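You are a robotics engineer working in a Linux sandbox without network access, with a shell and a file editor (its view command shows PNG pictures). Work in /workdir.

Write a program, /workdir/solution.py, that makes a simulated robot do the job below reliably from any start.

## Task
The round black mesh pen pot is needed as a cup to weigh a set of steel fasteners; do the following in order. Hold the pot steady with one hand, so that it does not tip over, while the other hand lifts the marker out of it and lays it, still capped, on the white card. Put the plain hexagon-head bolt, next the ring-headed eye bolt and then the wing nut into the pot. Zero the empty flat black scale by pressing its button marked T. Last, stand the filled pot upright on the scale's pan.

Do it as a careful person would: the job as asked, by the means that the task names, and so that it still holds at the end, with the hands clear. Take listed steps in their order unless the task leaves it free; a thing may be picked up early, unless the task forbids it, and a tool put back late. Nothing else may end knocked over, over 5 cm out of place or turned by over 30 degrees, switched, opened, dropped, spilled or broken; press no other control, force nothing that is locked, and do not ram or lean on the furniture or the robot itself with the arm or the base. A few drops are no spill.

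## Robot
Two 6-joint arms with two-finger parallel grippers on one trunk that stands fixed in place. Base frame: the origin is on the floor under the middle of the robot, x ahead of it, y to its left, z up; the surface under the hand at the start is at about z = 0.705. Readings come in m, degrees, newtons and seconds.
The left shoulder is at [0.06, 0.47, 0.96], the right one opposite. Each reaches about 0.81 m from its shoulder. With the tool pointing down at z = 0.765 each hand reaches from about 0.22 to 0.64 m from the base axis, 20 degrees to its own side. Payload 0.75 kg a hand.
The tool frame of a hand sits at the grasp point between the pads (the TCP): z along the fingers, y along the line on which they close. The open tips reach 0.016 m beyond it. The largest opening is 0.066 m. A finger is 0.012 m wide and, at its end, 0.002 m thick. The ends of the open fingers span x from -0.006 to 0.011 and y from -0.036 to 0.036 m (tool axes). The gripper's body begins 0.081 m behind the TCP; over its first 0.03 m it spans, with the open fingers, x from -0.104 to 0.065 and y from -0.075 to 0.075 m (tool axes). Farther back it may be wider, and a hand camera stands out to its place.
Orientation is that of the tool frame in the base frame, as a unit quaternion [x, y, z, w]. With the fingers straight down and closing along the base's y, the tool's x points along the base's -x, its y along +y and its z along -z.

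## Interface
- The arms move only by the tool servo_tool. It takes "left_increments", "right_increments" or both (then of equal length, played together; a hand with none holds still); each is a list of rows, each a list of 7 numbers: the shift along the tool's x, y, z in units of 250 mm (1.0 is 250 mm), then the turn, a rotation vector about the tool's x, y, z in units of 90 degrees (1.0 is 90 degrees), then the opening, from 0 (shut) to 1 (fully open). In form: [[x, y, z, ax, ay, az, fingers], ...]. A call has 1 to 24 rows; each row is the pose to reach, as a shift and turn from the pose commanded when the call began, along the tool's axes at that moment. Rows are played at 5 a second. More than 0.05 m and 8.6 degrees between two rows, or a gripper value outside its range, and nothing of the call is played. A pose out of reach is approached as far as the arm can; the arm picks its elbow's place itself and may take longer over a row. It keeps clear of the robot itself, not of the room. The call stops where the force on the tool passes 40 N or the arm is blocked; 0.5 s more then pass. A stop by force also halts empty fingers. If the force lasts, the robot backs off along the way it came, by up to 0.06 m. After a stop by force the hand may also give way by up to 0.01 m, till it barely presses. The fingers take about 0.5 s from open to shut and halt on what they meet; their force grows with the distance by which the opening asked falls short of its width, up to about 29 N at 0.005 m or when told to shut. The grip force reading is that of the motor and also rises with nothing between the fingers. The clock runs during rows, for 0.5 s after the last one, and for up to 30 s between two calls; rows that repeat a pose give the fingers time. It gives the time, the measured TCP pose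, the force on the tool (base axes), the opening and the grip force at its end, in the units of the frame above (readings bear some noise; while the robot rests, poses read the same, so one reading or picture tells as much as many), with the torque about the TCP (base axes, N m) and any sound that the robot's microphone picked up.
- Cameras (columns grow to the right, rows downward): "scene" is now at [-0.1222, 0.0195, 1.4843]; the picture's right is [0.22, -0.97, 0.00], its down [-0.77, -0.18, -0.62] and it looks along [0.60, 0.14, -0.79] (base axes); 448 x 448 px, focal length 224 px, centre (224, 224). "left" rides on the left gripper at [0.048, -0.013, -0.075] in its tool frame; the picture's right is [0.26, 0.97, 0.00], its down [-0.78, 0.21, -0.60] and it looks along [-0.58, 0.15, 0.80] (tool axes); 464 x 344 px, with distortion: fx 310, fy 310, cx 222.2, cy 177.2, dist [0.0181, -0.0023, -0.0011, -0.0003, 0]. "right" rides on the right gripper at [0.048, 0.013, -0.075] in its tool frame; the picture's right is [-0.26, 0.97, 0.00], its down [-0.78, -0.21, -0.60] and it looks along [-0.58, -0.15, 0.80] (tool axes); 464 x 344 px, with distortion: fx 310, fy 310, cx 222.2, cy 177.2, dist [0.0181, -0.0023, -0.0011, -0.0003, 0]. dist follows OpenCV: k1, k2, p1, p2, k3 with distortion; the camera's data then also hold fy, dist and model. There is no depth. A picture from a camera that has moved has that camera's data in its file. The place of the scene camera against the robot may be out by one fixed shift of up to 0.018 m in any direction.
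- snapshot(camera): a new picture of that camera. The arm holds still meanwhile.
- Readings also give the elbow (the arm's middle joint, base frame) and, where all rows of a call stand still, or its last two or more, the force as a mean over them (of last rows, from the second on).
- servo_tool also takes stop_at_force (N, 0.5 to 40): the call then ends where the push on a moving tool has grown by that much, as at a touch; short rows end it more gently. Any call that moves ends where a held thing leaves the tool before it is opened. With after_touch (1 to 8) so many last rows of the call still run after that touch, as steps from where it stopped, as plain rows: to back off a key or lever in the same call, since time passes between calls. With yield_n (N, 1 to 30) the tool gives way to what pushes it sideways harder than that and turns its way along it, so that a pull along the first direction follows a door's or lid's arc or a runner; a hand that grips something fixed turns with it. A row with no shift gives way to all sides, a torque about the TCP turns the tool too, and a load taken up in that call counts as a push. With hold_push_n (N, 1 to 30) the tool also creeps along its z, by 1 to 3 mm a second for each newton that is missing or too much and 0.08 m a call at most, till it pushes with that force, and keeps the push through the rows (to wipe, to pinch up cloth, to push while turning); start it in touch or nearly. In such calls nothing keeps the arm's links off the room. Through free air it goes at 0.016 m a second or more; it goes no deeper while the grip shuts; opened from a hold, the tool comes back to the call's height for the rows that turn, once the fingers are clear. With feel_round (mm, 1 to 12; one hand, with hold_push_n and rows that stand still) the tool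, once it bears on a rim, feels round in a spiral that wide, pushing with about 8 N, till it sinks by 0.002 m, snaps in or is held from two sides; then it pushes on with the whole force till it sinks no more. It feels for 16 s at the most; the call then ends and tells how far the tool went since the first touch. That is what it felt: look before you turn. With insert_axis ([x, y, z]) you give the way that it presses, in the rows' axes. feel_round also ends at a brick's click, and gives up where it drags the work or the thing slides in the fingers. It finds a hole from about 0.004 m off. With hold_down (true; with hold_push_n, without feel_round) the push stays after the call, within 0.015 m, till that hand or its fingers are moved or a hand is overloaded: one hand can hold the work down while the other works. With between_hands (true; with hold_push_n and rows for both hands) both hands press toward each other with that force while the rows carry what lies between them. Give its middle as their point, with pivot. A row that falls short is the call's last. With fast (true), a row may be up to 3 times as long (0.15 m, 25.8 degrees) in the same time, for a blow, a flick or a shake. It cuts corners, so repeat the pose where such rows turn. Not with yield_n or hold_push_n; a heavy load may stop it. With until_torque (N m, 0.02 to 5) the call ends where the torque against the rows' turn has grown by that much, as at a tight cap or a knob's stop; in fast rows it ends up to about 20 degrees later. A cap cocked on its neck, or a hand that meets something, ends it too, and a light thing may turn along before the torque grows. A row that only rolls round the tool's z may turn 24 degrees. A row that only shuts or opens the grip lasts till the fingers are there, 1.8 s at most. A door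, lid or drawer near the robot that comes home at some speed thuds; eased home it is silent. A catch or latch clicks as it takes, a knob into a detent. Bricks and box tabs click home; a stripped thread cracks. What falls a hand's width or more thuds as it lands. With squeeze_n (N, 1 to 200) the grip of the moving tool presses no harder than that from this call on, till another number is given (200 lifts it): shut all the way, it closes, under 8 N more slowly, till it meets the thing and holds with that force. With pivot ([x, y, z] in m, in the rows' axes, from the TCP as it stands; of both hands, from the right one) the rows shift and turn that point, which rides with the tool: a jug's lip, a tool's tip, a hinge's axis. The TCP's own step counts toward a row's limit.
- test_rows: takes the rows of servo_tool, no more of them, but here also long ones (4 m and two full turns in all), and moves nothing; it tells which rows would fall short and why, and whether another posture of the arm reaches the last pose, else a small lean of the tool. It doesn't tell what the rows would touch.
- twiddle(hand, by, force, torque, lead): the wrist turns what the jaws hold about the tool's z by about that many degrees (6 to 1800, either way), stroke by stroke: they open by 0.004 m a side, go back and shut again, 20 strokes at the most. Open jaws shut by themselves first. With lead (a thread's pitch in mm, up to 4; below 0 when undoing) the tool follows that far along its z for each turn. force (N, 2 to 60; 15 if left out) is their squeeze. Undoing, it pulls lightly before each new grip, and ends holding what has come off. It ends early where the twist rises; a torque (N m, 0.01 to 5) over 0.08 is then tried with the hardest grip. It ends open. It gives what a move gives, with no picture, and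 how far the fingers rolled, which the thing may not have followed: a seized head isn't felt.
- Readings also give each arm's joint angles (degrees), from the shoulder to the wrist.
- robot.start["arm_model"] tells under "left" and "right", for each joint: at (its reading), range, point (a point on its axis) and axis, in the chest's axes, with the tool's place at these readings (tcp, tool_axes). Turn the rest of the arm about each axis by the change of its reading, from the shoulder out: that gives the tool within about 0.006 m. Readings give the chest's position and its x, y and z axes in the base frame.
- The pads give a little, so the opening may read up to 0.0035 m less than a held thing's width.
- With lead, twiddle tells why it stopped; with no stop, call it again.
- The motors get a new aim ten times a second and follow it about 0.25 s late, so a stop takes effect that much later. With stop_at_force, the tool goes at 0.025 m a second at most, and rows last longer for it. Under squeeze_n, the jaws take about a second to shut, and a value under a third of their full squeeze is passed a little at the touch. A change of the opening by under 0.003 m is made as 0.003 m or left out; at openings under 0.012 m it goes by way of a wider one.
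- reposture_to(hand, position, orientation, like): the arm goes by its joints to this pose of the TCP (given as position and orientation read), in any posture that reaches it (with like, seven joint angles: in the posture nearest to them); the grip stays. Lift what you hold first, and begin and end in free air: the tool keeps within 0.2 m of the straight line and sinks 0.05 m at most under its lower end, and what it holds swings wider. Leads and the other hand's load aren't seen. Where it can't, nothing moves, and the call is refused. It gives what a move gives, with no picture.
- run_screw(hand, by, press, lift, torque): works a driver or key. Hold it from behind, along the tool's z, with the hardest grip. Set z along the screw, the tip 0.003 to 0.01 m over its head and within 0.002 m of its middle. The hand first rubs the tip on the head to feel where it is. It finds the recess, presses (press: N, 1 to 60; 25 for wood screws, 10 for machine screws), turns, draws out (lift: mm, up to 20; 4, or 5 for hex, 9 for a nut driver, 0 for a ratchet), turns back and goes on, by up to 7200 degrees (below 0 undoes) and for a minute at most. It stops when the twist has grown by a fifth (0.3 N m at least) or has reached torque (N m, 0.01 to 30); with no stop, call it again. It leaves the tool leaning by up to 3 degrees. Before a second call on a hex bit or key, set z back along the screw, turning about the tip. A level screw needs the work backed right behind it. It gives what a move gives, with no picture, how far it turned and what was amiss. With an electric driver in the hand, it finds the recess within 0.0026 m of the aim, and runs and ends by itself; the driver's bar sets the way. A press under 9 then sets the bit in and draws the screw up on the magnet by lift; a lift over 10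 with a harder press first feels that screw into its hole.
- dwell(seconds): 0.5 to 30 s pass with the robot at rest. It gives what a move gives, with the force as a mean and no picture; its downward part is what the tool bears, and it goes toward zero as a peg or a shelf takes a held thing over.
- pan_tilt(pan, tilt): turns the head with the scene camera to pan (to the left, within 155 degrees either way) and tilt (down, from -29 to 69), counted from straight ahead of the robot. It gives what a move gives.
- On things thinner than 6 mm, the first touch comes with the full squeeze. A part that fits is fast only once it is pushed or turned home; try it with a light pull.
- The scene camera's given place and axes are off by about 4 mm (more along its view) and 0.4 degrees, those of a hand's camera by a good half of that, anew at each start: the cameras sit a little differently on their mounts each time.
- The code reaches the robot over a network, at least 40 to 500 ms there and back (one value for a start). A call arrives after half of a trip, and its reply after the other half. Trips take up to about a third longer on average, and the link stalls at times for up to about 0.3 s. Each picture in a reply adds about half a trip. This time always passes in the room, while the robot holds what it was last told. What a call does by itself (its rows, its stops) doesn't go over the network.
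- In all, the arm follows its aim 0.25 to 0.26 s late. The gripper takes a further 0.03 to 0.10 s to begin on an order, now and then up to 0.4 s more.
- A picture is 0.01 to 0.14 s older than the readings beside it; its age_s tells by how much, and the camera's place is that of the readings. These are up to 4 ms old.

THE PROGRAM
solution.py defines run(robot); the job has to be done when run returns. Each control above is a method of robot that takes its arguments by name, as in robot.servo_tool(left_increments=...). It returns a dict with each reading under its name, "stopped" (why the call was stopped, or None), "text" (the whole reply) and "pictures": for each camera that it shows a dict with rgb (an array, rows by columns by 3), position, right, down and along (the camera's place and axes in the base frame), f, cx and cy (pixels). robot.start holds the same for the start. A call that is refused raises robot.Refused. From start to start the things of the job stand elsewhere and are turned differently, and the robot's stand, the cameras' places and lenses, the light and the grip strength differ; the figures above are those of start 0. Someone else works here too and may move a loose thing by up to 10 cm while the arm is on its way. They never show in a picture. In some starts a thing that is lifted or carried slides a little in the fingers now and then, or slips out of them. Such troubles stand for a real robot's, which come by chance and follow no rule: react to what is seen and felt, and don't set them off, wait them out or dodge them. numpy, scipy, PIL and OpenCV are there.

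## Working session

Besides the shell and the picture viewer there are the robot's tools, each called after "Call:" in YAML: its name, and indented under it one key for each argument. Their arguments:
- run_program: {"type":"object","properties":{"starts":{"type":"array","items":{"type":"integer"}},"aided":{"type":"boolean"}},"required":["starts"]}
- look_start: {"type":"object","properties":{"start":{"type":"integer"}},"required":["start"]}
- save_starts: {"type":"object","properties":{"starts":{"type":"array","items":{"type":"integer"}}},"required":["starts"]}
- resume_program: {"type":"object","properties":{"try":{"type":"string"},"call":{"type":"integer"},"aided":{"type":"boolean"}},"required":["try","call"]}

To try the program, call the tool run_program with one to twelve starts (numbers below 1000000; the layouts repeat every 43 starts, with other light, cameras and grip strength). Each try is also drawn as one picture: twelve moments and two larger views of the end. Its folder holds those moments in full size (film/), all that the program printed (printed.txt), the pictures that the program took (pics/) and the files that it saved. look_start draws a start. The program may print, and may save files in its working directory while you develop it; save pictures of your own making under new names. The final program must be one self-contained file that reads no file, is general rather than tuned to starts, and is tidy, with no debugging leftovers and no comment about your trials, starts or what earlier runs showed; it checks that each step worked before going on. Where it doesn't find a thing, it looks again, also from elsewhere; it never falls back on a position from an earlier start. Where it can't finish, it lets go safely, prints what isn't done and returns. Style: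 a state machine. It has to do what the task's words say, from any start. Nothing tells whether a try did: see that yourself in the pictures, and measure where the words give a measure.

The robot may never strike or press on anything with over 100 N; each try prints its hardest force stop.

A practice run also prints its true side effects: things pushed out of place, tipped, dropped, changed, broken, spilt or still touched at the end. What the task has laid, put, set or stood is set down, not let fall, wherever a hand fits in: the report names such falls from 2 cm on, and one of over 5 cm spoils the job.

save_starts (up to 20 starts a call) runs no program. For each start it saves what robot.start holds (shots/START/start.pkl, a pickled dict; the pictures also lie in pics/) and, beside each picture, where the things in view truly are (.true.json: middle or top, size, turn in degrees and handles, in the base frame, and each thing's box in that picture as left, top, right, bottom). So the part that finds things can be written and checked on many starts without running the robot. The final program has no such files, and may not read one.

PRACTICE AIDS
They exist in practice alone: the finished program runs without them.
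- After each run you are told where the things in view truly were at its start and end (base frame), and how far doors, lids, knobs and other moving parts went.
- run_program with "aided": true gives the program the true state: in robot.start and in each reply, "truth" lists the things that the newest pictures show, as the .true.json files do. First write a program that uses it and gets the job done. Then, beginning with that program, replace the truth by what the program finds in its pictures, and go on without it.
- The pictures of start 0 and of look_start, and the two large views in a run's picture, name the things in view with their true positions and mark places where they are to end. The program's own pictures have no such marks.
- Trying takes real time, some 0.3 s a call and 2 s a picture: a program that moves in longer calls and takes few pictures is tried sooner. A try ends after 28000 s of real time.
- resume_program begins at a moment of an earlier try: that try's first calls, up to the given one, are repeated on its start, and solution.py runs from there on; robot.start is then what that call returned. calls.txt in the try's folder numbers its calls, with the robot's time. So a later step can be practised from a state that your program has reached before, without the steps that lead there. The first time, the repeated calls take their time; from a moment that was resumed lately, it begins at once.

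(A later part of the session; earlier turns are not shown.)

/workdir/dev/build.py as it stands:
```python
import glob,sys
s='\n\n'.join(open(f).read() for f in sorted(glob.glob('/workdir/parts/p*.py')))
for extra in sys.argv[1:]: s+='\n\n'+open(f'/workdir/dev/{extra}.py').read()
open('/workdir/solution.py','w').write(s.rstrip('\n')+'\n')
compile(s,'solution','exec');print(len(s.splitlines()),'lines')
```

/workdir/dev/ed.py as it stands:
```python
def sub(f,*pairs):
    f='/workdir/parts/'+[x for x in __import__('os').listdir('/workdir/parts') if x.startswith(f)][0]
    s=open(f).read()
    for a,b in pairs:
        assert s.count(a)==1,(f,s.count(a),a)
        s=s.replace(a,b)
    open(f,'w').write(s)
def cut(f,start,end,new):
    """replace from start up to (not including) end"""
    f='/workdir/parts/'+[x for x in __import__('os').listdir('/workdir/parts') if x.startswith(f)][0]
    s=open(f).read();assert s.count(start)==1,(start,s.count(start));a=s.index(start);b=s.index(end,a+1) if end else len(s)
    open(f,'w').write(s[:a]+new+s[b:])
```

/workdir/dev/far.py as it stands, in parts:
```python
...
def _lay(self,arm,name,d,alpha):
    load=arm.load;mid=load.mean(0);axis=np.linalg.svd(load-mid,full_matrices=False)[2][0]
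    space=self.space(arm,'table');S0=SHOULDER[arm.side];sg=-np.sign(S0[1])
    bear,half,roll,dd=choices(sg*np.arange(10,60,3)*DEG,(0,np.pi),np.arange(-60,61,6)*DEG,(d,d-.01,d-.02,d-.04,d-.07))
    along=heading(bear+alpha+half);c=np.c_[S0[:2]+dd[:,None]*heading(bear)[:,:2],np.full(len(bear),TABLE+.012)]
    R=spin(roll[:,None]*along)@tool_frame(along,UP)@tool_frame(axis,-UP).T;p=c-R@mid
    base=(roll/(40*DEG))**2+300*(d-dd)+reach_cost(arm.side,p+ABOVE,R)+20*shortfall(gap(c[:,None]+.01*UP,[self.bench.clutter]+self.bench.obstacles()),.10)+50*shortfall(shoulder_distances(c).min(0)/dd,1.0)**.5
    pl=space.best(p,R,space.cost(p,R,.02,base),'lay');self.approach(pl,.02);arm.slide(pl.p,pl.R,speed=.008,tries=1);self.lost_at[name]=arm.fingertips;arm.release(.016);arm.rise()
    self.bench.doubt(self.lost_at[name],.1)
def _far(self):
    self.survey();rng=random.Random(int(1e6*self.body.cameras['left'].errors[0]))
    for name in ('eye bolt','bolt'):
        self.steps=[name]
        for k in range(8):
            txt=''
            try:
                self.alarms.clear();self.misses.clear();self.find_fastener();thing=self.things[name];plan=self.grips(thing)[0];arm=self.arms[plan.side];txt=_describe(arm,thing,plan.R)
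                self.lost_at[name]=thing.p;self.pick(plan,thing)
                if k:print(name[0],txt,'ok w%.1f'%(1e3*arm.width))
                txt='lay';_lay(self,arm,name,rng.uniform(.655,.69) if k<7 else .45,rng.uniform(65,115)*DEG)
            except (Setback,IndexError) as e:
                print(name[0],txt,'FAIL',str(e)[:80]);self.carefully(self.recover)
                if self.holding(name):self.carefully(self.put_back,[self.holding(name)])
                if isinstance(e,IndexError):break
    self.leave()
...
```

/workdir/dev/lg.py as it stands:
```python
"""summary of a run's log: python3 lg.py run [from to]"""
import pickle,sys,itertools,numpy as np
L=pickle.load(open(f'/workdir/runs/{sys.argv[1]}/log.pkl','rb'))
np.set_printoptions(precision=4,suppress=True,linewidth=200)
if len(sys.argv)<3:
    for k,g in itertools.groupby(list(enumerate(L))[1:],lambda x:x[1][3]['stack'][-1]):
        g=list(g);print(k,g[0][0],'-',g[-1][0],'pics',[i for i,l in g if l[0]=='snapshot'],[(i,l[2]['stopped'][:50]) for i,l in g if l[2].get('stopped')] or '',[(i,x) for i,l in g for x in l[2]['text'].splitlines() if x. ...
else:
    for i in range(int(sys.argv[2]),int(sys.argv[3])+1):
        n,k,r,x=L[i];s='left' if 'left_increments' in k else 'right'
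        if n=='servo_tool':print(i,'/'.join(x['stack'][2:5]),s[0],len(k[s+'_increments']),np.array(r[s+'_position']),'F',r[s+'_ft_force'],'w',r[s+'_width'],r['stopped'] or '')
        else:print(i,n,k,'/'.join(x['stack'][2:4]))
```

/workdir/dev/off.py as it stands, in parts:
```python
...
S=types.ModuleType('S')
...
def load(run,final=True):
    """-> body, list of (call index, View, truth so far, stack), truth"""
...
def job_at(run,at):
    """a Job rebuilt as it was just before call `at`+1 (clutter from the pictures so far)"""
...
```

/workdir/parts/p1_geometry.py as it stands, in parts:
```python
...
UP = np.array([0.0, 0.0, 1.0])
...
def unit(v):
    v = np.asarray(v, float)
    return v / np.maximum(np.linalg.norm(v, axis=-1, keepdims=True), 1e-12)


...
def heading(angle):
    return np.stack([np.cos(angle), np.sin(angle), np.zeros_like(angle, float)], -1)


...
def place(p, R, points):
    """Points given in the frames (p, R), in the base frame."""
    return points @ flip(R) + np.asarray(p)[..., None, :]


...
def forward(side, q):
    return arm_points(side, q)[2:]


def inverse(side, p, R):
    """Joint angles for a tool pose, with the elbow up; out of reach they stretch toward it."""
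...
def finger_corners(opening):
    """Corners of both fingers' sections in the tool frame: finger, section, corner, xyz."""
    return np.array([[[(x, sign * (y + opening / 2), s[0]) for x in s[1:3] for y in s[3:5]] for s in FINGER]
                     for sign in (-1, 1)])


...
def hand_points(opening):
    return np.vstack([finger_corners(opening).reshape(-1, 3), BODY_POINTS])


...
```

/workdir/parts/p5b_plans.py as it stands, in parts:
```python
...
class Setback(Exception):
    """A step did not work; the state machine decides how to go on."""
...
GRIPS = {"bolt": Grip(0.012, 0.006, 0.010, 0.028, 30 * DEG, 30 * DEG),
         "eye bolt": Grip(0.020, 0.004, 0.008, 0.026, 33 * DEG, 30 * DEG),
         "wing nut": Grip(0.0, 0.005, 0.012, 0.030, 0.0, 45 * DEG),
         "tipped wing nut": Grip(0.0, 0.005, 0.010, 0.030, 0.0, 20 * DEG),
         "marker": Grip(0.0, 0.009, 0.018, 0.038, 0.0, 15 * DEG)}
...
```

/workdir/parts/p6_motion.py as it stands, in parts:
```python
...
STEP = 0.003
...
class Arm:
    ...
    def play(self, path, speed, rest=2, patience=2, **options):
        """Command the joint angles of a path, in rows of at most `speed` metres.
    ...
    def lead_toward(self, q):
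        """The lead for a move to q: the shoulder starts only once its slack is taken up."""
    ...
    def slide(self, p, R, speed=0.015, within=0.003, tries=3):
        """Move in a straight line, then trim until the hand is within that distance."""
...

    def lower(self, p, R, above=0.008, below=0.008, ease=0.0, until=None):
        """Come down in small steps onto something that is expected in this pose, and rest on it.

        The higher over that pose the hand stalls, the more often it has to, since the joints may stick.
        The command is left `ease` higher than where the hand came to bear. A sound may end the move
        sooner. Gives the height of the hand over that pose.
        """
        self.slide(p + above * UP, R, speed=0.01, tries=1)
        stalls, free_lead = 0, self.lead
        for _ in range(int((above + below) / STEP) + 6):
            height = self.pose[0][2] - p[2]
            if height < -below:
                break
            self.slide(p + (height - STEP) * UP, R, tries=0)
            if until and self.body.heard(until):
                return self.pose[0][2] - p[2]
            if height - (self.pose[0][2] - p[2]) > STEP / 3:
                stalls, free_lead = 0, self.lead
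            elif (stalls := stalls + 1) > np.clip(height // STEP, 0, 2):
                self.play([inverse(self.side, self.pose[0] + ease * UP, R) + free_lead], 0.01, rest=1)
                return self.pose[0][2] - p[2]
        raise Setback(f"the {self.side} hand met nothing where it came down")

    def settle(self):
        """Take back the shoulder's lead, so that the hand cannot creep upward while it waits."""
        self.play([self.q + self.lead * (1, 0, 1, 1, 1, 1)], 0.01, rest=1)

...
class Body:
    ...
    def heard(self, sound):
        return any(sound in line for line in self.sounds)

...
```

Call:
run_program:
  starts: [12,6,23,9]
  aided: true

```text
start 12: the program ran to its end; ended at 1331 s after 553 calls; force stops 2, the hardest at 42 N; side effects: none; picture: runs/026_start12/film.png
truly, at the start (base frame, m): pen pot middle [0.45, -0.15, 0.754], turned -90.0 degrees; marker middle [0.439, -0.15, 0.768], turned -180.0 degrees; test card middle [0.245, 0.005, 0.706], turned 76.0 degrees; eye bolt middle [0.437, -0.262, 0.709], turned 30.0 degrees; wing nut middle [0.604, -0.107, 0.715], turned -21.0 degrees; parts scale tare button middle [0.334, 0.025, 0.724], slid to -0.0 (shut 0.0, open 0.002); parts scale pan top [0.438, 0.08, 0.723], turned -90.0 degrees; marker cap middle [0.419, -0.15, 0.816], turned -180.0 degrees; parts scale middle [0.42, 0.08, 0.714], turned -90.0 degrees; scanner power key middle [0.498, -0.411, 0.775], slid to -0.0 (shut 0.0, open 0.002); scanner scan key middle [0.538, -0.411, 0.775], slid to -0.0 (shut 0.0, open 0.002)
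truly, at the end (base frame, m): pen pot middle [0.45, -0.15, 0.754], turned -90.0 degrees; marker middle [0.439, -0.15, 0.768], turned -180.0 degrees; test card middle [0.245, 0.005, 0.706], turned 76.0 degrees; eye bolt middle [0.699, -0.229, 0.709], turned -26.0 degrees; parts scale tare button middle [0.334, 0.025, 0.724], slid to -0.0 (shut 0.0, open 0.002); parts scale pan top [0.438, 0.08, 0.723], turned -90.0 degrees; scanner power key middle [0.498, -0.411, 0.775], slid to -0.0 (shut 0.0, open 0.002); scanner scan key middle [0.538, -0.411, 0.775], slid to -0.0 (shut 0.0, open 0.002); red scanner panel middle [0.62, -0.451, 0.755], turned -90.0 degrees
truly, parts that move: parts scale tare button slides from 0 (shut) to 2 (open) mm: -0 at the start, -0 to -0 on the way, -0 at the end; scanner power key slides from 0 (shut) to 2 (open) mm: -0 at the start, -0 to -0 on the way, -0 at the end; scanner scan key slides from 0 (shut) to 2 (open) mm: -0 at the start, -0 to -0 on the way, -0 at the end; laptop space key slides from 0 (shut) to 2 (open) mm: -0 at the start, -0 to -0 on the way, -0 at the end; laptop lid turns from 0 (shut) to 110 (open) degrees: 110.2 at the start, 110.2 to 110.2 on the way, 110.2 at the end; battery latch turns from 0 (shut) to 90 (open) degrees: 0 at the start, 0 to 0.3 on the way, 0.2 at the end; lens shutter slides from 0 (shut) to 34 (open) mm: 0 at the start, 0 to 0 on the way, 0 at the end; laptop enter key slides from 0 (shut) to 2 (open) mm: -0 at the start, -0 to -0 on the way, -0 at the end
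e d0.665 a85 p-33 r18 s30 ok w6.4
e d0.687 a68 p-44 r6 s-45 ok w6.6
e d0.644 a72 p-33 r12 s20 ok w6.6
e d0.642 a84 p-33 r12 s30 FAIL the right arm has stopped: stopped in row 7 (right hand): the held thing left th
e d0.652 a53 p-33 r12 s0 ok w6.6
e d0.647 a84 p-33 r12 s30 ok w6.2
e d0.679 a64 p-33 r18 s20 FAIL the right arm has stopped: stopped in row 3 (right hand): the held thing left th
b lay FAIL the right arm has stopped: stopped in row 4 (right hand): the force on the tool 
b d0.276 a145 p-33 r0 s0 FAIL the right arm has stopped: stopped in row 1 (right hand): the force on the tool 
b d0.276 a145 p-22 r12 s-10 ok w8.5
b  FAIL the bolt cannot be found
b  FAIL the bolt cannot be found
b  FAIL the bolt cannot be found
b  FAIL the bolt cannot be found
b  FAIL the bolt cannot be found
calls 554 pics 135 cpu 125 moves 0

start 6: the program ran to its end; ended at 810 s after 401 calls; force stops 1, the hardest at 40 N; side effects: none; picture: runs/026_start6/film.png
truly, at the start (base frame, m): pen pot middle [0.45, -0.05, 0.754], turned -90.0 degrees; marker middle [0.439, -0.05, 0.768], turned -180.0 degrees; test card middle [0.244, -0.031, 0.706], turned 149.0 degrees; bolt middle [0.279, -0.151, 0.714], turned -51.0 degrees; eye bolt middle [0.525, -0.173, 0.709], turned -122.0 degrees; wing nut middle [0.517, 0.02, 0.715], turned 148.0 degrees; parts scale tare button middle [0.334, 0.125, 0.724], slid to -0.0 (shut 0.0, open 0.002); parts scale pan top [0.438, 0.18, 0.723], turned -90.0 degrees; marker cap middle [0.419, -0.05, 0.816], turned -180.0 degrees; parts scale middle [0.42, 0.18, 0.714], turned -90.0 degrees; scanner scan key middle [0.538, -0.311, 0.775], slid to -0.0 (shut 0.0, open 0.002); battery latch middle [0.705, -0.306, 0.811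], turned to 0.0 degrees (shut 0.0, open 90.0)
truly, at the end (base frame, m): pen pot middle [0.45, -0.05, 0.754], turned -90.0 degrees; test card middle [0.244, -0.031, 0.706], turned 149.0 degrees; eye bolt middle [0.622, -0.054, 0.709], turned 110.0 degrees; wing nut middle [0.517, 0.02, 0.715], turned 148.0 degrees; parts scale pan top [0.438, 0.18, 0.723], turned -90.0 degrees; scanner power key middle [0.498, -0.311, 0.775], slid to -0.0 (shut 0.0, open 0.002); lens shutter middle [0.607, -0.476, 0.742], slid to 0.0 (shut 0.0, open 0.034); parts scale middle [0.42, 0.18, 0.714], turned -90.0 degrees
truly, parts that move: parts scale tare button slides from 0 (shut) to 2 (open) mm: -0 at the start, -0 to -0 on the way, -0 at the end; scanner scan key slides from 0 (shut) to 2 (open) mm: -0 at the start, -0 to -0 on the way, -0 at the end; battery latch turns from 0 (shut) to 90 (open) degrees: 0 at the start, 0 to 0.2 on the way, 0.1 at the end; laptop space key slides from 0 (shut) to 2 (open) mm: -0 at the start, -0 to -0 on the way, -0 at the end; laptop enter key slides from 0 (shut) to 2 (open) mm: -0 at the start, -0 to -0 on the way, -0 at the end; laptop lid turns from 0 (shut) to 110 (open) degrees: 110.2 at the start, 110.2 to 110.2 on the way, 110.2 at the end; scanner power key slides from 0 (shut) to 2 (open) mm: -0 at the start, -0 to -0 on the way, -0 at the end; laptop power key slides from 0 (shut) to 2 (open) mm: -0 at the start, -0 to -0 on the way, -0 at the end
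e d0.664 a96 p33 r12 s-45 FAIL the eye bolt is not seen in its place
e d0.632 a98 p-22 r12 s30 ok w6.7
e d0.693 a79 p-22 r36 s-10 FAIL the right hand did not get hold of the eye bolt
e  FAIL list index out of range
b d0.660 a97 p33 r18 s30 ok w8.7
b lay FAIL the right arm has stopped: stopped in row 3 (right hand): the force on the tool 
b d0.671 a125 p33 r12 s20 FAIL the right hand met something over the bolt
b d0.670 a123 p33 r12 s20 ok w8.7
b d0.636 a90 p22 r12 s30 FAIL the bolt is not seen in its place
b d0.635 a88 p22 r12 s30 ok w8.4
b d0.677 a95 p33 r18 s45 FAIL the right hand met something over the bolt
b d0.677 a95 p33 r18 s45 FAIL the right hand met something over the bolt
calls 402 pics 96 cpu 96 moves 0

start 23: the program ran to its end; ended at 932 s after 470 calls; force stops 2, the hardest at 40 N; side effects: none; picture: runs/026_start23/film.png
truly, at the start (base frame, m): pen pot middle [0.45, -0.05, 0.754], turned -90.0 degrees; marker middle [0.439, -0.05, 0.768], turned -180.0 degrees; test card middle [0.287, 0.013, 0.706], turned -156.0 degrees; bolt middle [0.299, -0.082, 0.714], turned -16.0 degrees; eye bolt middle [0.307, -0.282, 0.709], turned -32.0 degrees; wing nut middle [0.582, -0.082, 0.715], turned -124.0 degrees; parts scale tare button middle [0.334, 0.125, 0.724], slid to -0.0 (shut 0.0, open 0.002); parts scale pan top [0.438, 0.18, 0.723], turned -90.0 degrees; marker cap middle [0.419, -0.05, 0.816], turned -180.0 degrees; parts scale middle [0.42, 0.18, 0.714], turned -90.0 degrees; scanner power key middle [0.498, -0.311, 0.775], slid to -0.0 (shut 0.0, open 0.002)
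truly, at the end (base frame, m): pen pot middle [0.45, -0.05, 0.754], turned -90.0 degrees; marker middle [0.439, -0.05, 0.768], turned -180.0 degrees; test card middle [0.287, 0.013, 0.706], turned -156.0 degrees; bolt middle [0.638, -0.133, 0.712], turned 142.0 degrees; eye bolt middle [0.564, -0.024, 0.709], turned -65.0 degrees; parts scale tare button middle [0.334, 0.125, 0.724], slid to -0.0 (shut 0.0, open 0.002); parts scale pan top [0.438, 0.18, 0.723], turned -90.0 degrees; scanner power key middle [0.498, -0.311, 0.775], slid to -0.0 (shut 0.0, open 0.002); scanner scan key middle [0.538, -0.311, 0.775], slid to -0.0 (shut 0.0, open 0.002); lens shutter middle [0.607, -0.476, 0.742], slid to 0.0 (shut 0.0, open 0.034); parts scale middle [0.42, 0.18, 0.714], turned -90.0 degrees
truly, parts that move: parts scale tare button slides from 0 (shut) to 2 (open) mm: -0 at the start, -0 to -0 on the way, -0 at the end; scanner power key slides from 0 (shut) to 2 (open) mm: -0 at the start, -0 to -0 on the way, -0 at the end; scanner scan key slides from 0 (shut) to 2 (open) mm: -0 at the start, -0 to -0 on the way, -0 at the end; laptop space key slides from 0 (shut) to 2 (open) mm: -0 at the start, -0 to -0 on the way, -0 at the end; laptop power key slides from 0 (shut) to 2 (open) mm: -0 at the start, -0 to -0 on the way, -0 at the end; laptop lid turns from 0 (shut) to 110 (open) degrees: 110.2 at the start, 110.2 to 110.2 on the way, 110.2 at the end; battery latch turns from 0 (shut) to 90 (open) degrees: 0 at the start, 0 to 0 on the way, 0 at the end; turntable plate turns from 0 (shut) to 360 (open) degrees: 0 at the start, 0 to 0 on the way, 0 at the end
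e lay FAIL the right arm has stopped: stopped in row 11 (right hand): the held thing left t
e d0.413 a72 p33 r0 s10 ok w6.6
e d0.653 a105 p33 r12 s30 ok w6.3
e d0.640 a95 p33 r24 s-10 FAIL the right arm has stopped: stopped in row 5 (right hand): the held thing left th
e d0.648 a91 p44 r24 s-30 FAIL the right hand did not get hold of the eye bolt
e d0.652 a91 p44 r24 s-30 FAIL the right hand did not get hold of the eye bolt
e d0.662 a95 p33 r24 s-20 FAIL the right arm has stopped: stopped in row 5 (right hand): the held thing left th
e d0.669 a109 p33 r30 s0 FAIL the right hand did not get hold of the eye bolt
b d0.667 a71 p-33 r12 s30 ok w8.4
b d0.665 a71 p-33 r12 s30 ok w8.4
b d0.655 a73 p-33 r18 s10 ok w8.4
b lay FAIL the right arm has stopped: stopped in row 3 (right hand): the force on the tool 
b d0.652 a61 p-33 r12 s20 ok w8.4
b lay FAIL the right arm has stopped: stopped in row 3 (right hand): the force on the tool 
b d0.651 a41 p-33 r6 s10 ok w8.4
b d0.644 a82 p-22 r18 s-20 FAIL the bolt is not seen in its place
b d0.646 a85 p22 r18 s30 FAIL the right hand did not get hold of the bolt
calls 471 pics 80 cpu 90 moves 0

start 9: the program ran to its end; ended at 827 s after 331 calls; force stops 4, the hardest at 40 N; side effects: none; picture: runs/026_start9/film.png
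truly, at the start (base frame, m): pen pot middle [0.45, -0.05, 0.754], turned -90.0 degrees; marker middle [0.439, -0.05, 0.768], turned -180.0 degrees; test card middle [0.273, 0.011, 0.706], turned 85.0 degrees; bolt middle [0.295, -0.119, 0.714], turned 72.0 degrees; eye bolt middle [0.399, -0.202, 0.709], turned -25.0 degrees; wing nut middle [0.537, -0.042, 0.715], turned -93.0 degrees; parts scale tare button middle [0.334, 0.125, 0.724], slid to -0.0 (shut 0.0, open 0.002); parts scale pan top [0.438, 0.18, 0.723], turned -90.0 degrees; marker cap middle [0.419, -0.05, 0.816], turned -180.0 degrees; parts scale middle [0.42, 0.18, 0.714], turned -90.0 degrees; scanner power key middle [0.498, -0.311, 0.775], slid to -0.0 (shut 0.0, open 0.002); scanner scan key middle [0.538, -0.311, 0.775], slid to -0.0 (shut 0.0, open 0.002)
truly, at the end (base frame, m): pen pot middle [0.45, -0.05, 0.754], turned -90.0 degrees; test card middle [0.273, 0.011, 0.706], turned 85.0 degrees; eye bolt middle [0.497, 0.328, 0.709], turned -93.0 degrees; parts scale pan top [0.438, 0.18, 0.723], turned -90.0 degrees; scanner power key middle [0.5, -0.308, 0.775], slid to -0.0 (shut 0.0, open 0.002); lens shutter middle [0.606, -0.474, 0.742], slid to 0.0 (shut 0.0, open 0.034); parts scale middle [0.42, 0.18, 0.714], turned -90.0 degrees
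truly, parts that move: parts scale tare button slides from 0 (shut) to 2 (open) mm: -0 at the start, -0 to -0 on the way, -0 at the end; scanner power key slides from 0 (shut) to 2 (open) mm: -0 at the start, -0 to -0 on the way, -0 at the end; scanner scan key slides from 0 (shut) to 2 (open) mm: -0 at the start, -0 to -0 on the way, -0 at the end; laptop space key slides from 0 (shut) to 2 (open) mm: -0 at the start, -0 to -0 on the way, -0 at the end; laptop enter key slides from 0 (shut) to 2 (open) mm: -0 at the start, -0 to -0 on the way, -0 at the end; laptop lid turns from 0 (shut) to 110 (open) degrees: 110.2 at the start, 110.2 to 110.2 on the way, 110.2 at the end; battery latch turns from 0 (shut) to 90 (open) degrees: 0 at the start, 0 to 0 on the way, 0 at the end; laptop power key slides from 0 (shut) to 2 (open) mm: -0 at the start, -0 to -0 on the way, -0 at the end
e d0.671 a113 p22 r18 s20 FAIL the right arm has stopped: stopped in row 6 (right hand): the held thing left th
e d0.682 a132 p33 r12 s20 ok w6.5
e d0.537 a167 p11 r12 s0 ok w6.5
e d0.654 a102 p33 r6 s-45 ok w6.5
e d0.661 a104 p22 r12 s-30 FAIL the left arm has stopped: stopped in row 4 (left hand): the held thing left the 
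e d0.671 a135 p33 r6 s-10 ok w6.5
e d0.644 a110 p33 r0 s-45 ok w6.5
b d0.669 a88 p33 r24 s30 FAIL the right hand did not get hold of the bolt
b d0.695 a105 p44 r18 s45 FAIL the right arm has stopped: stopped in row 4 (right hand): the force on the tool 
b d0.695 a105 p33 r24 s45 FAIL the bolt is not seen in its place
b d0.695 a105 p33 r24 s45 FAIL the bolt is not seen in its place
b d0.695 a103 p33 r24 s45 FAIL the right arm has stopped: stopped in row 5 (right hand): the force on the tool 
b d0.695 a105 p33 r24 s45 FAIL the right arm has stopped: stopped in row 5 (right hand): the force on the tool 
b d0.695 a105 p33 r30 s20 FAIL the right arm has stopped: stopped in row 3 (right hand): the force on the tool 
calls 332 pics 58 cpu 60 moves 0
```

```bash
cd /workdir/dev; cat > t49.py <<'E'
"""far grips: where the rod truly lay against the fingertips when they shut"""
from off import *
D=S.DEG
for d in sum([sorted(glob.glob('/workdir/runs/%s_*'%b)) for b in sys.argv[1:]],[]):
    L=pickle.load(open(d+'/log.pkl','rb'));prev=False;T={}
    for i,(n,k,r,x) in enumerate(L):
        now=bool(x and 'grip' in x['stack'] and 'pick' in x['stack'])
        if now and not prev and x['step'][0] in ('bolt','eye bolt'):
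            s='left' if 'left_increments' in k else 'right';name=x['step'][0]
            def pose(r):
                q=S.inverse(s,np.array(r[s+'_position']),S.Rotation.from_quat(r[s+'_orientation']).as_matrix())+x['errors'][s][0][:6];return S.forward(s,q)
            def low(r):
                p,R=pose(r);return 1e3*(S.place(p,R,S.finger_corners(r[s+'_width'])[:,0].reshape(-1,3))[:,2].min()-.705)
            p,R=pose(L[i-1][2]);t=T.get(name);e=p+R@S.FINGER_END
            off=1e3*(np.array(t['centre'])+S.GRIPS[name].spot*S.heading(np.radians(t['yaw']))-e)@S.unit(R[:,1]*(1,1,0))*np.sign(R[2,1]) if t else np.nan
            j=i
            while j+1<len(L) and 'pick' in L[j+1][3]['stack']:j+=1
            print(d[-7:],i,name[0],'roll %2.0f'%np.degrees(np.arcsin(abs(R[2,1]))),'low before %.1f after %.1f'%(low(L[i-1][2]),low(r)),'off(up side+) %.1f'%off,'w',[round(1e3*L[m][2][s+'_width'],1) for m in range(i,j+1)],'f',r[s+'_gripper_force'],'Fz',L[i-1][2][s+'_ft_force'][2],[L[m][2]['stopped'][11:60] for m in range(i,j+1) if L[m][2]['stopped']], round(1e3*(pose(L[j][2])[0][2]-p[2])))
        for t in r.get('truth',[]):T[t['name']]=t
        prev=now
E
python3 t49.py 026
```

```text
start12 53 e roll  6 low before 0.6 after 0.7 off(up side+) -1.4 w [6.6, 6.6] f 23.3 Fz 16.1 [] 77
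start12 79 e roll 18 low before 1.3 after 3.3 off(up side+) -8.3 w [6.6, 6.4, 6.4] f 22.7 Fz -1.6 [] 71
start12 104 e roll  6 low before 1.0 after 2.7 off(up side+) -13.4 w [6.6, 6.6, 6.6] f 23.2 Fz 12.7 [] 73
start12 133 e roll 12 low before 1.0 after 2.0 off(up side+) -5.3 w [6.6, 6.6] f 23.4 Fz 9.6 [] 64
start12 162 e roll 12 low before 1.3 after 3.4 off(up side+) -8.1 w [6.4, 0.0] f 23.5 Fz -4.0 ['row 7 (right hand): the held thing left the tool;'] 66
start12 185 e roll 12 low before 1.1 after 1.6 off(up side+) -1.9 w [6.6, 6.6] f 23.1 Fz 7.5 [] 70
start12 213 e roll 12 low before 1.2 after 2.9 off(up side+) -8.3 w [6.7, 6.2] f 22.5 Fz 7.9 [] 72
start12 245 e roll 18 low before 1.4 after 4.5 off(up side+) -2.8 w [5.6, 0.0] f 22.6 Fz -5.1 ['row 3 (right hand): the held thing left the tool;'] 15
start12 260 b roll  0 low before 0.8 after 0.8 off(up side+) -0.8 w [8.3, 8.3] f 23.5 Fz 13.1 [] 78
start12 298 b roll  0 low before 0.7 after 0.8 off(up side+) -2.4 w [18.1, 27.5] f 2.0 Fz 10.6 ['row 1 (right hand): the force on the tool passed '] 0
start12 316 b roll 12 low before 0.3 after 0.7 off(up side+) -0.3 w [8.5, 8.5] f 23.2 Fz 16.3 [] 80
start23 55 e roll  0 low before 0.1 after 0.1 off(up side+) -1.1 w [6.6, 6.6] f 30.5 Fz 13.9 [] 78
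start23 107 e roll  0 low before 0.4 after 0.2 off(up side+) -2.0 w [7.0, 6.6] f 31.0 Fz 7.8 [] 79
start23 131 e roll 12 low before -0.1 after 2.7 off(up side+) 1.9 w [6.3, 6.3] f 31.0 Fz -1.2 [] 69
start23 158 e roll 24 low before 0.1 after 1.9 off(up side+) 0.2 w [5.9, 0.0] f 31.2 Fz 9.7 ['row 5 (right hand): the held thing left the tool;'] 29
start23 189 e roll 24 low before 1.0 after 8.1 off(up side+) -3.4 w [0.0, 15.0] f 22.9 Fz -10.2 [] 4
start23 210 e roll 24 low before 0.7 after 8.1 off(up side+) -2.4 w [0.0, 15.0] f 23.0 Fz -7.9 [] 5
start23 231 e roll 24 low before -0.2 after 2.4 off(up side+) -1.9 w [5.9, 0.0] f 31.2 Fz 11.4 ['row 5 (right hand): the held thing left the tool;'] 23
start23 259 e roll 30 low before 0.2 after 7.6 off(up side+) -0.3 w [0.0, 15.0] f 23.8 Fz -5.6 [] 4
start23 274 b roll  0 low before 0.5 after 0.5 off(up side+) -4.4 w [8.4, 8.4] f 30.7 Fz 7.1 [] 80
start23 301 b roll 12 low before -0.1 after 1.6 off(up side+) -0.9 w [8.4, 8.4] f 30.8 Fz -8.1 [] 73
start23 327 b roll 12 low before 0.0 after 2.9 off(up side+) -1.1 w [8.4, 8.4] f 30.8 Fz -4.1 [] 72
start23 354 b roll 18 low before -0.0 after 1.5 off(up side+) 0.2 w [8.4, 8.4] f 30.8 Fz -2.9 [] 77
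start23 395 b roll 12 low before -0.1 after 1.1 off(up side+) -1.6 w [8.4, 8.4] f 30.8 Fz 7.7 [] 75
start23 430 b roll  6 low before -0.0 after 1.1 off(up side+) 2.0 w [8.4, 8.4] f 31.2 Fz 7.2 [] 75
start23 467 b roll 18 low before 3.0 after 10.0 off(up side+) 4.6 w [0.0, 17.1] f 25.1 Fz -0.5 [] 5
_start6 51 e roll  0 low before -0.0 after -0.0 off(up side+) -2.8 w [6.7, 6.7] f 20.1 Fz 8.7 [] 73
_start6 124 e roll 13 low before -0.3 after 0.1 off(up side+) -7.7 w [6.4, 6.7, 6.7] f 20.5 Fz 11.7 [] 76
_start6 157 e roll 36 low before 0.3 after 6.7 off(up side+) 0.8 w [0.0, 15.1] f 14.1 Fz -0.6 [] 2
_start6 174 b roll  0 low before 0.5 after 0.6 off(up side+) -3.9 w [8.7, 8.7] f 20.1 Fz 8.1 [] 79
_start6 201 b roll 18 low before 0.2 after 2.9 off(up side+) -1.4 w [8.7, 8.7] f 20.0 Fz -1.8 [] 68
_start6 259 b roll 12 low before 1.2 after 2.8 off(up side+) 3.1 w [8.7, 8.7] f 19.8 Fz -1.3 [] 73
_start6 365 b roll 12 low before 1.2 after 2.1 off(up side+) -1.6 w [8.4, 8.4] f 20.0 Fz -4.7 [] 68
_start9 56 e roll  0 low before 0.9 after 0.8 off(up side+) -8.1 w [6.5, 6.5] f 32.9 Fz 6.3 [] 74
_start9 81 e roll 19 low before 1.3 after 3.9 off(up side+) -5.7 w [6.1, 0.0] f 32.8 Fz 9.4 ['row 6 (right hand): the held thing left the tool;'] 46
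_start9 107 e roll 12 low before 1.7 after 2.9 off(up side+) -5.2 w [6.5, 6.5] f 33.3 Fz 9.6 [] 74
_start9 134 e roll 12 low before 0.4 after 0.9 off(up side+) -1.9 w [6.5, 6.5] f 32.0 Fz 8.2 [] 74
_start9 156 e roll  6 low before -0.4 after 1.2 off(up side+) 4.8 w [6.5, 6.5] f 33.3 Fz 8.8 [] 65
_start9 183 e roll 12 low before 0.1 after 3.6 off(up side+) 5.4 w [5.3, 0.0] f 33.3 Fz -1.0 ['row 4 (left hand): the held thing left the tool; '] 26
_start9 202 e roll  6 low before -0.3 after 0.2 off(up side+) 4.3 w [6.5, 6.5] f 33.2 Fz 8.7 [] 71
_start9 224 e roll  0 low before -0.5 after 0.5 off(up side+) 1.2 w [6.5, 6.5] f 33.0 Fz 7.2 [] 77
_start9 243 b roll  6 low before 0.3 after 0.3 off(up side+) -0.1 w [8.4, 8.4] f 32.5 Fz 10.3 [] 78
_start9 272 b roll 24 low before 1.5 after 1.7 off(up side+) -9.0 w [0.0, 16.7] f 25.5 Fz 10.6 [] 0
```

```bash
cd /workdir/dev; python3 - <<'E'
from ed import *
cut('p6',"    def lower(self","    def settle(self",'''    def lower(self, p, R, above=0.008, below=0.008, ease=0.0, until=None):
        """Come down in small steps onto something that is expected in this pose, and rest on it.

        The steps begin that far above the pose, or with None where the hand is. The higher it stalls, the
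        more often it has to, since the joints may stick. The command is left `ease` higher than where the
        hand came to bear. A sound may end the move sooner. Gives the height of the hand over the pose.
        """
        if above:
            self.slide(p + above * UP, R, speed=0.01, tries=1)
        stalls, free_lead = 0, self.lead_toward(inverse(self.side, self.pose[0] - 0.01 * UP, R))
        for _ in range(int(((above or 0) + below) / STEP) + 6):
            height = self.pose[0][2] - p[2]
            if height < -below:
                break
            self.slide(p + (height - STEP) * UP, R, tries=0)
            if until and self.body.heard(until):
                return self.pose[0][2] - p[2]
            if height - (self.pose[0][2] - p[2]) > STEP / 3:
                stalls, free_lead = 0, self.lead
            elif (stalls := stalls + 1) > np.clip(height // STEP, 0, 2):
                self.play([inverse(self.side, self.pose[0] + ease * UP, R) + free_lead], 0.01, rest=1)
                return self.pose[0][2] - p[2]
        raise Setback(f"the {self.side} hand met nothing where it came down")

''')
sub('p6',("or with None where the hand is.","or at 0 where the hand is."),("int(((above or 0) + below) / STEP)","int((above + below) / STEP)"))
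E
cat > t50.py <<'E'
"""clutter height map with the hand's points at a call"""
from off import *
run,at,s=sys.argv[1],int(sys.argv[2]),sys.argv[3]
j=job_at(run,at);C=j.bench.clutter;arm=j.arms[s];p,R=arm.pose
h=(C.field<0).sum(2);pts=S.place(p,R,S.hand_points(arm.width));c=C(pts);k=c.argmin();print('least',c[k],pts[k],S.hand_points(arm.width)[k])
cells=C.cells[:,:,0];sel=(cells[...,0]>.44)&(cells[...,0]<.78)&(cells[...,1]>p[1]-.28)&(cells[...,1]<p[1]+.08)
ii,jj=np.nonzero(sel);low=np.full(h.shape,99)
for q in pts:
    a=np.round((q-C.cells[0,0,0])/.01).astype(int)
    if 0<=a[0]<h.shape[0] and 0<=a[1]<h.shape[1]:low[a[0],a[1]]=min(low[a[0],a[1]],a[2])
for i in range(ii.max(),ii.min()-1,-1):print('%.2f '%cells[i,0,0]+''.join('.123456789ABCDEF'[h[i,m]] for m in range(jj.max(),jj.min()-1,-1))+'   '+''.join('.' if low[i,m]>15 else '0123456789ABCDEF'[max(low[i,m],0)] for m in range(jj.max(),jj.min()-1,-1)))
print('y from',cells[0,jj.max(),1],'to',cells[0,jj.min(),1])
E
python3 lg.py 026_start9 | grep stopped | tail -3 | cut -c1-700; python3 t50.py 025_start319 186 right
```

```text
_far 1 - 331 pics [4, 6, 8, 11, 13, 17, 20, 23, 26, 29, 31, 34, 36, 38, 41, 43, 45, 48, 65, 67, 70, 87, 89, 94, 117, 119, 123, 142, 144, 148, 164, 166, 171, 189, 192, 195, 211, 213, 217, 233, 236, 251, 253, 255, 258, 261, 276, 280, 284, 288, 291, 295, 298, 302, 311, 316, 320, 324] [(82, 'stopped in row 6 (right hand): the held thing left'), (184, 'stopped in row 4 (left hand): the held thing left '), (281, 'stopped in row 4 (right hand): the force on the to'), (308, 'stopped in row 5 (right hand): the force on the to'), (317, 'stopped in row 5 (right hand): the force on the to'), (329, 'stopped in row 3 (right hand): the force on the to')] 
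least -0.017103820639468314 [ 0.642 -0.28   0.798] [ 0.066 -0.028 -0.098]
0.77 ..................888888888888999977   ....................................
0.76 ..................888899988999999977   ....................................
0.75 ..................9899AAA99AAA999977   ....................................
0.74 ..................999BAABBBBBB999998   ....................................
0.73 ..................9AACBCCCCBAAA99997   ....................................
0.72 .................BABBCCCCCCBAAAAA877   ....................................
0.71 .................BBBCCCCCBBBAAAAA877   .......334..........................
0.70 .................BBCCCCCCBBBBAAAA877   .......4735.E.C.B...................
0.69 .................CCCCCCCCBBBBAAAA888   ......21A4578.......................
0.68 .................CCCCCCCCCBBBBBACBA8   ......22D.6..B8A.D..................
0.67 ................1CCCCCCCCCCCBBCCCBA8   ....FE323..7.8A.....................
0.66 ..............13CCCCCCCCCCCCCCCCCBA8   .....46C23..A7977.F.................
0.65 ............4355CCCCCCCCCCCCCCCCCBA8   E.D.C57.34...8B.....................
0.64 ............556CCCCCCCCCCCCCCCCCCBA8   .....9..3.5976.5.9..................
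0.63 ............666CCCCCCCCCCCCCCCCCCBA8   .C.B.6AD.4.5.9..D...................
0.62 ............668CCCCCCCCCCCCCCCCCCBA8   E...7A.9F.465.4.7...................
0.61 ...............CCCCCCCCCCCCCCCCCCBA8   ..D.99B.F.E..D.C.F..................
0.60 .................CCCCCCCCCCCCCCCCBA8   ...F.E7F.6.587.6....................
0.59 .................CCCCCCCCCCCCCCCCBA8   ...7.BDE.D....B.E...................
0.58 .................8AACCCCCCCCCCCCCBA8   .....6EF5.3B7.A.....................
0.57 .................88855CCCCCCCCCCCBA8   ....9.D.B....A.D....................
0.56 .................8553155CCCCCCCCCBA8   ......8..7.5D9C.F...................
0.55 .................8311111CCCCCCCCCBA8   .....B.A............................
0.54 ....................1111CCCCCCCCCBA8   .........9..7F.E....................
0.53 ......................11CCCCCCCCCBA8   ....................................
0.52 ......................CCCCCCCCCCCBA8   ....................................
0.51 ......................CCCCCCCCCCCBA8   ....................................
0.50 ......................CCCCCCCCCCCBA8   ....................................
0.49 ......................CCCCCCCCCCCBA8   ....................................
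0.48 ......................CCCCCCCCCCCBA8   ....................................
0.47 ......................CCCCCCCCC.....   ....................................
0.46 ....................................   ....................................
0.45 ....................................   ....................................
y from -0.11000000000000004 to -0.4600000000000001
```

```bash
cd /workdir; sed -i 's/rng.uniform(.655,.69)/rng.uniform(.645,.68)/; s/self.bench.obstacles()),.10)/self.bench.obstacles()),.14)/' dev/far.py; python3 dev/build.py; python3 dev/lint.py; python3 dev/build.py far harness
```

```text
2391 lines
2451 lines
```

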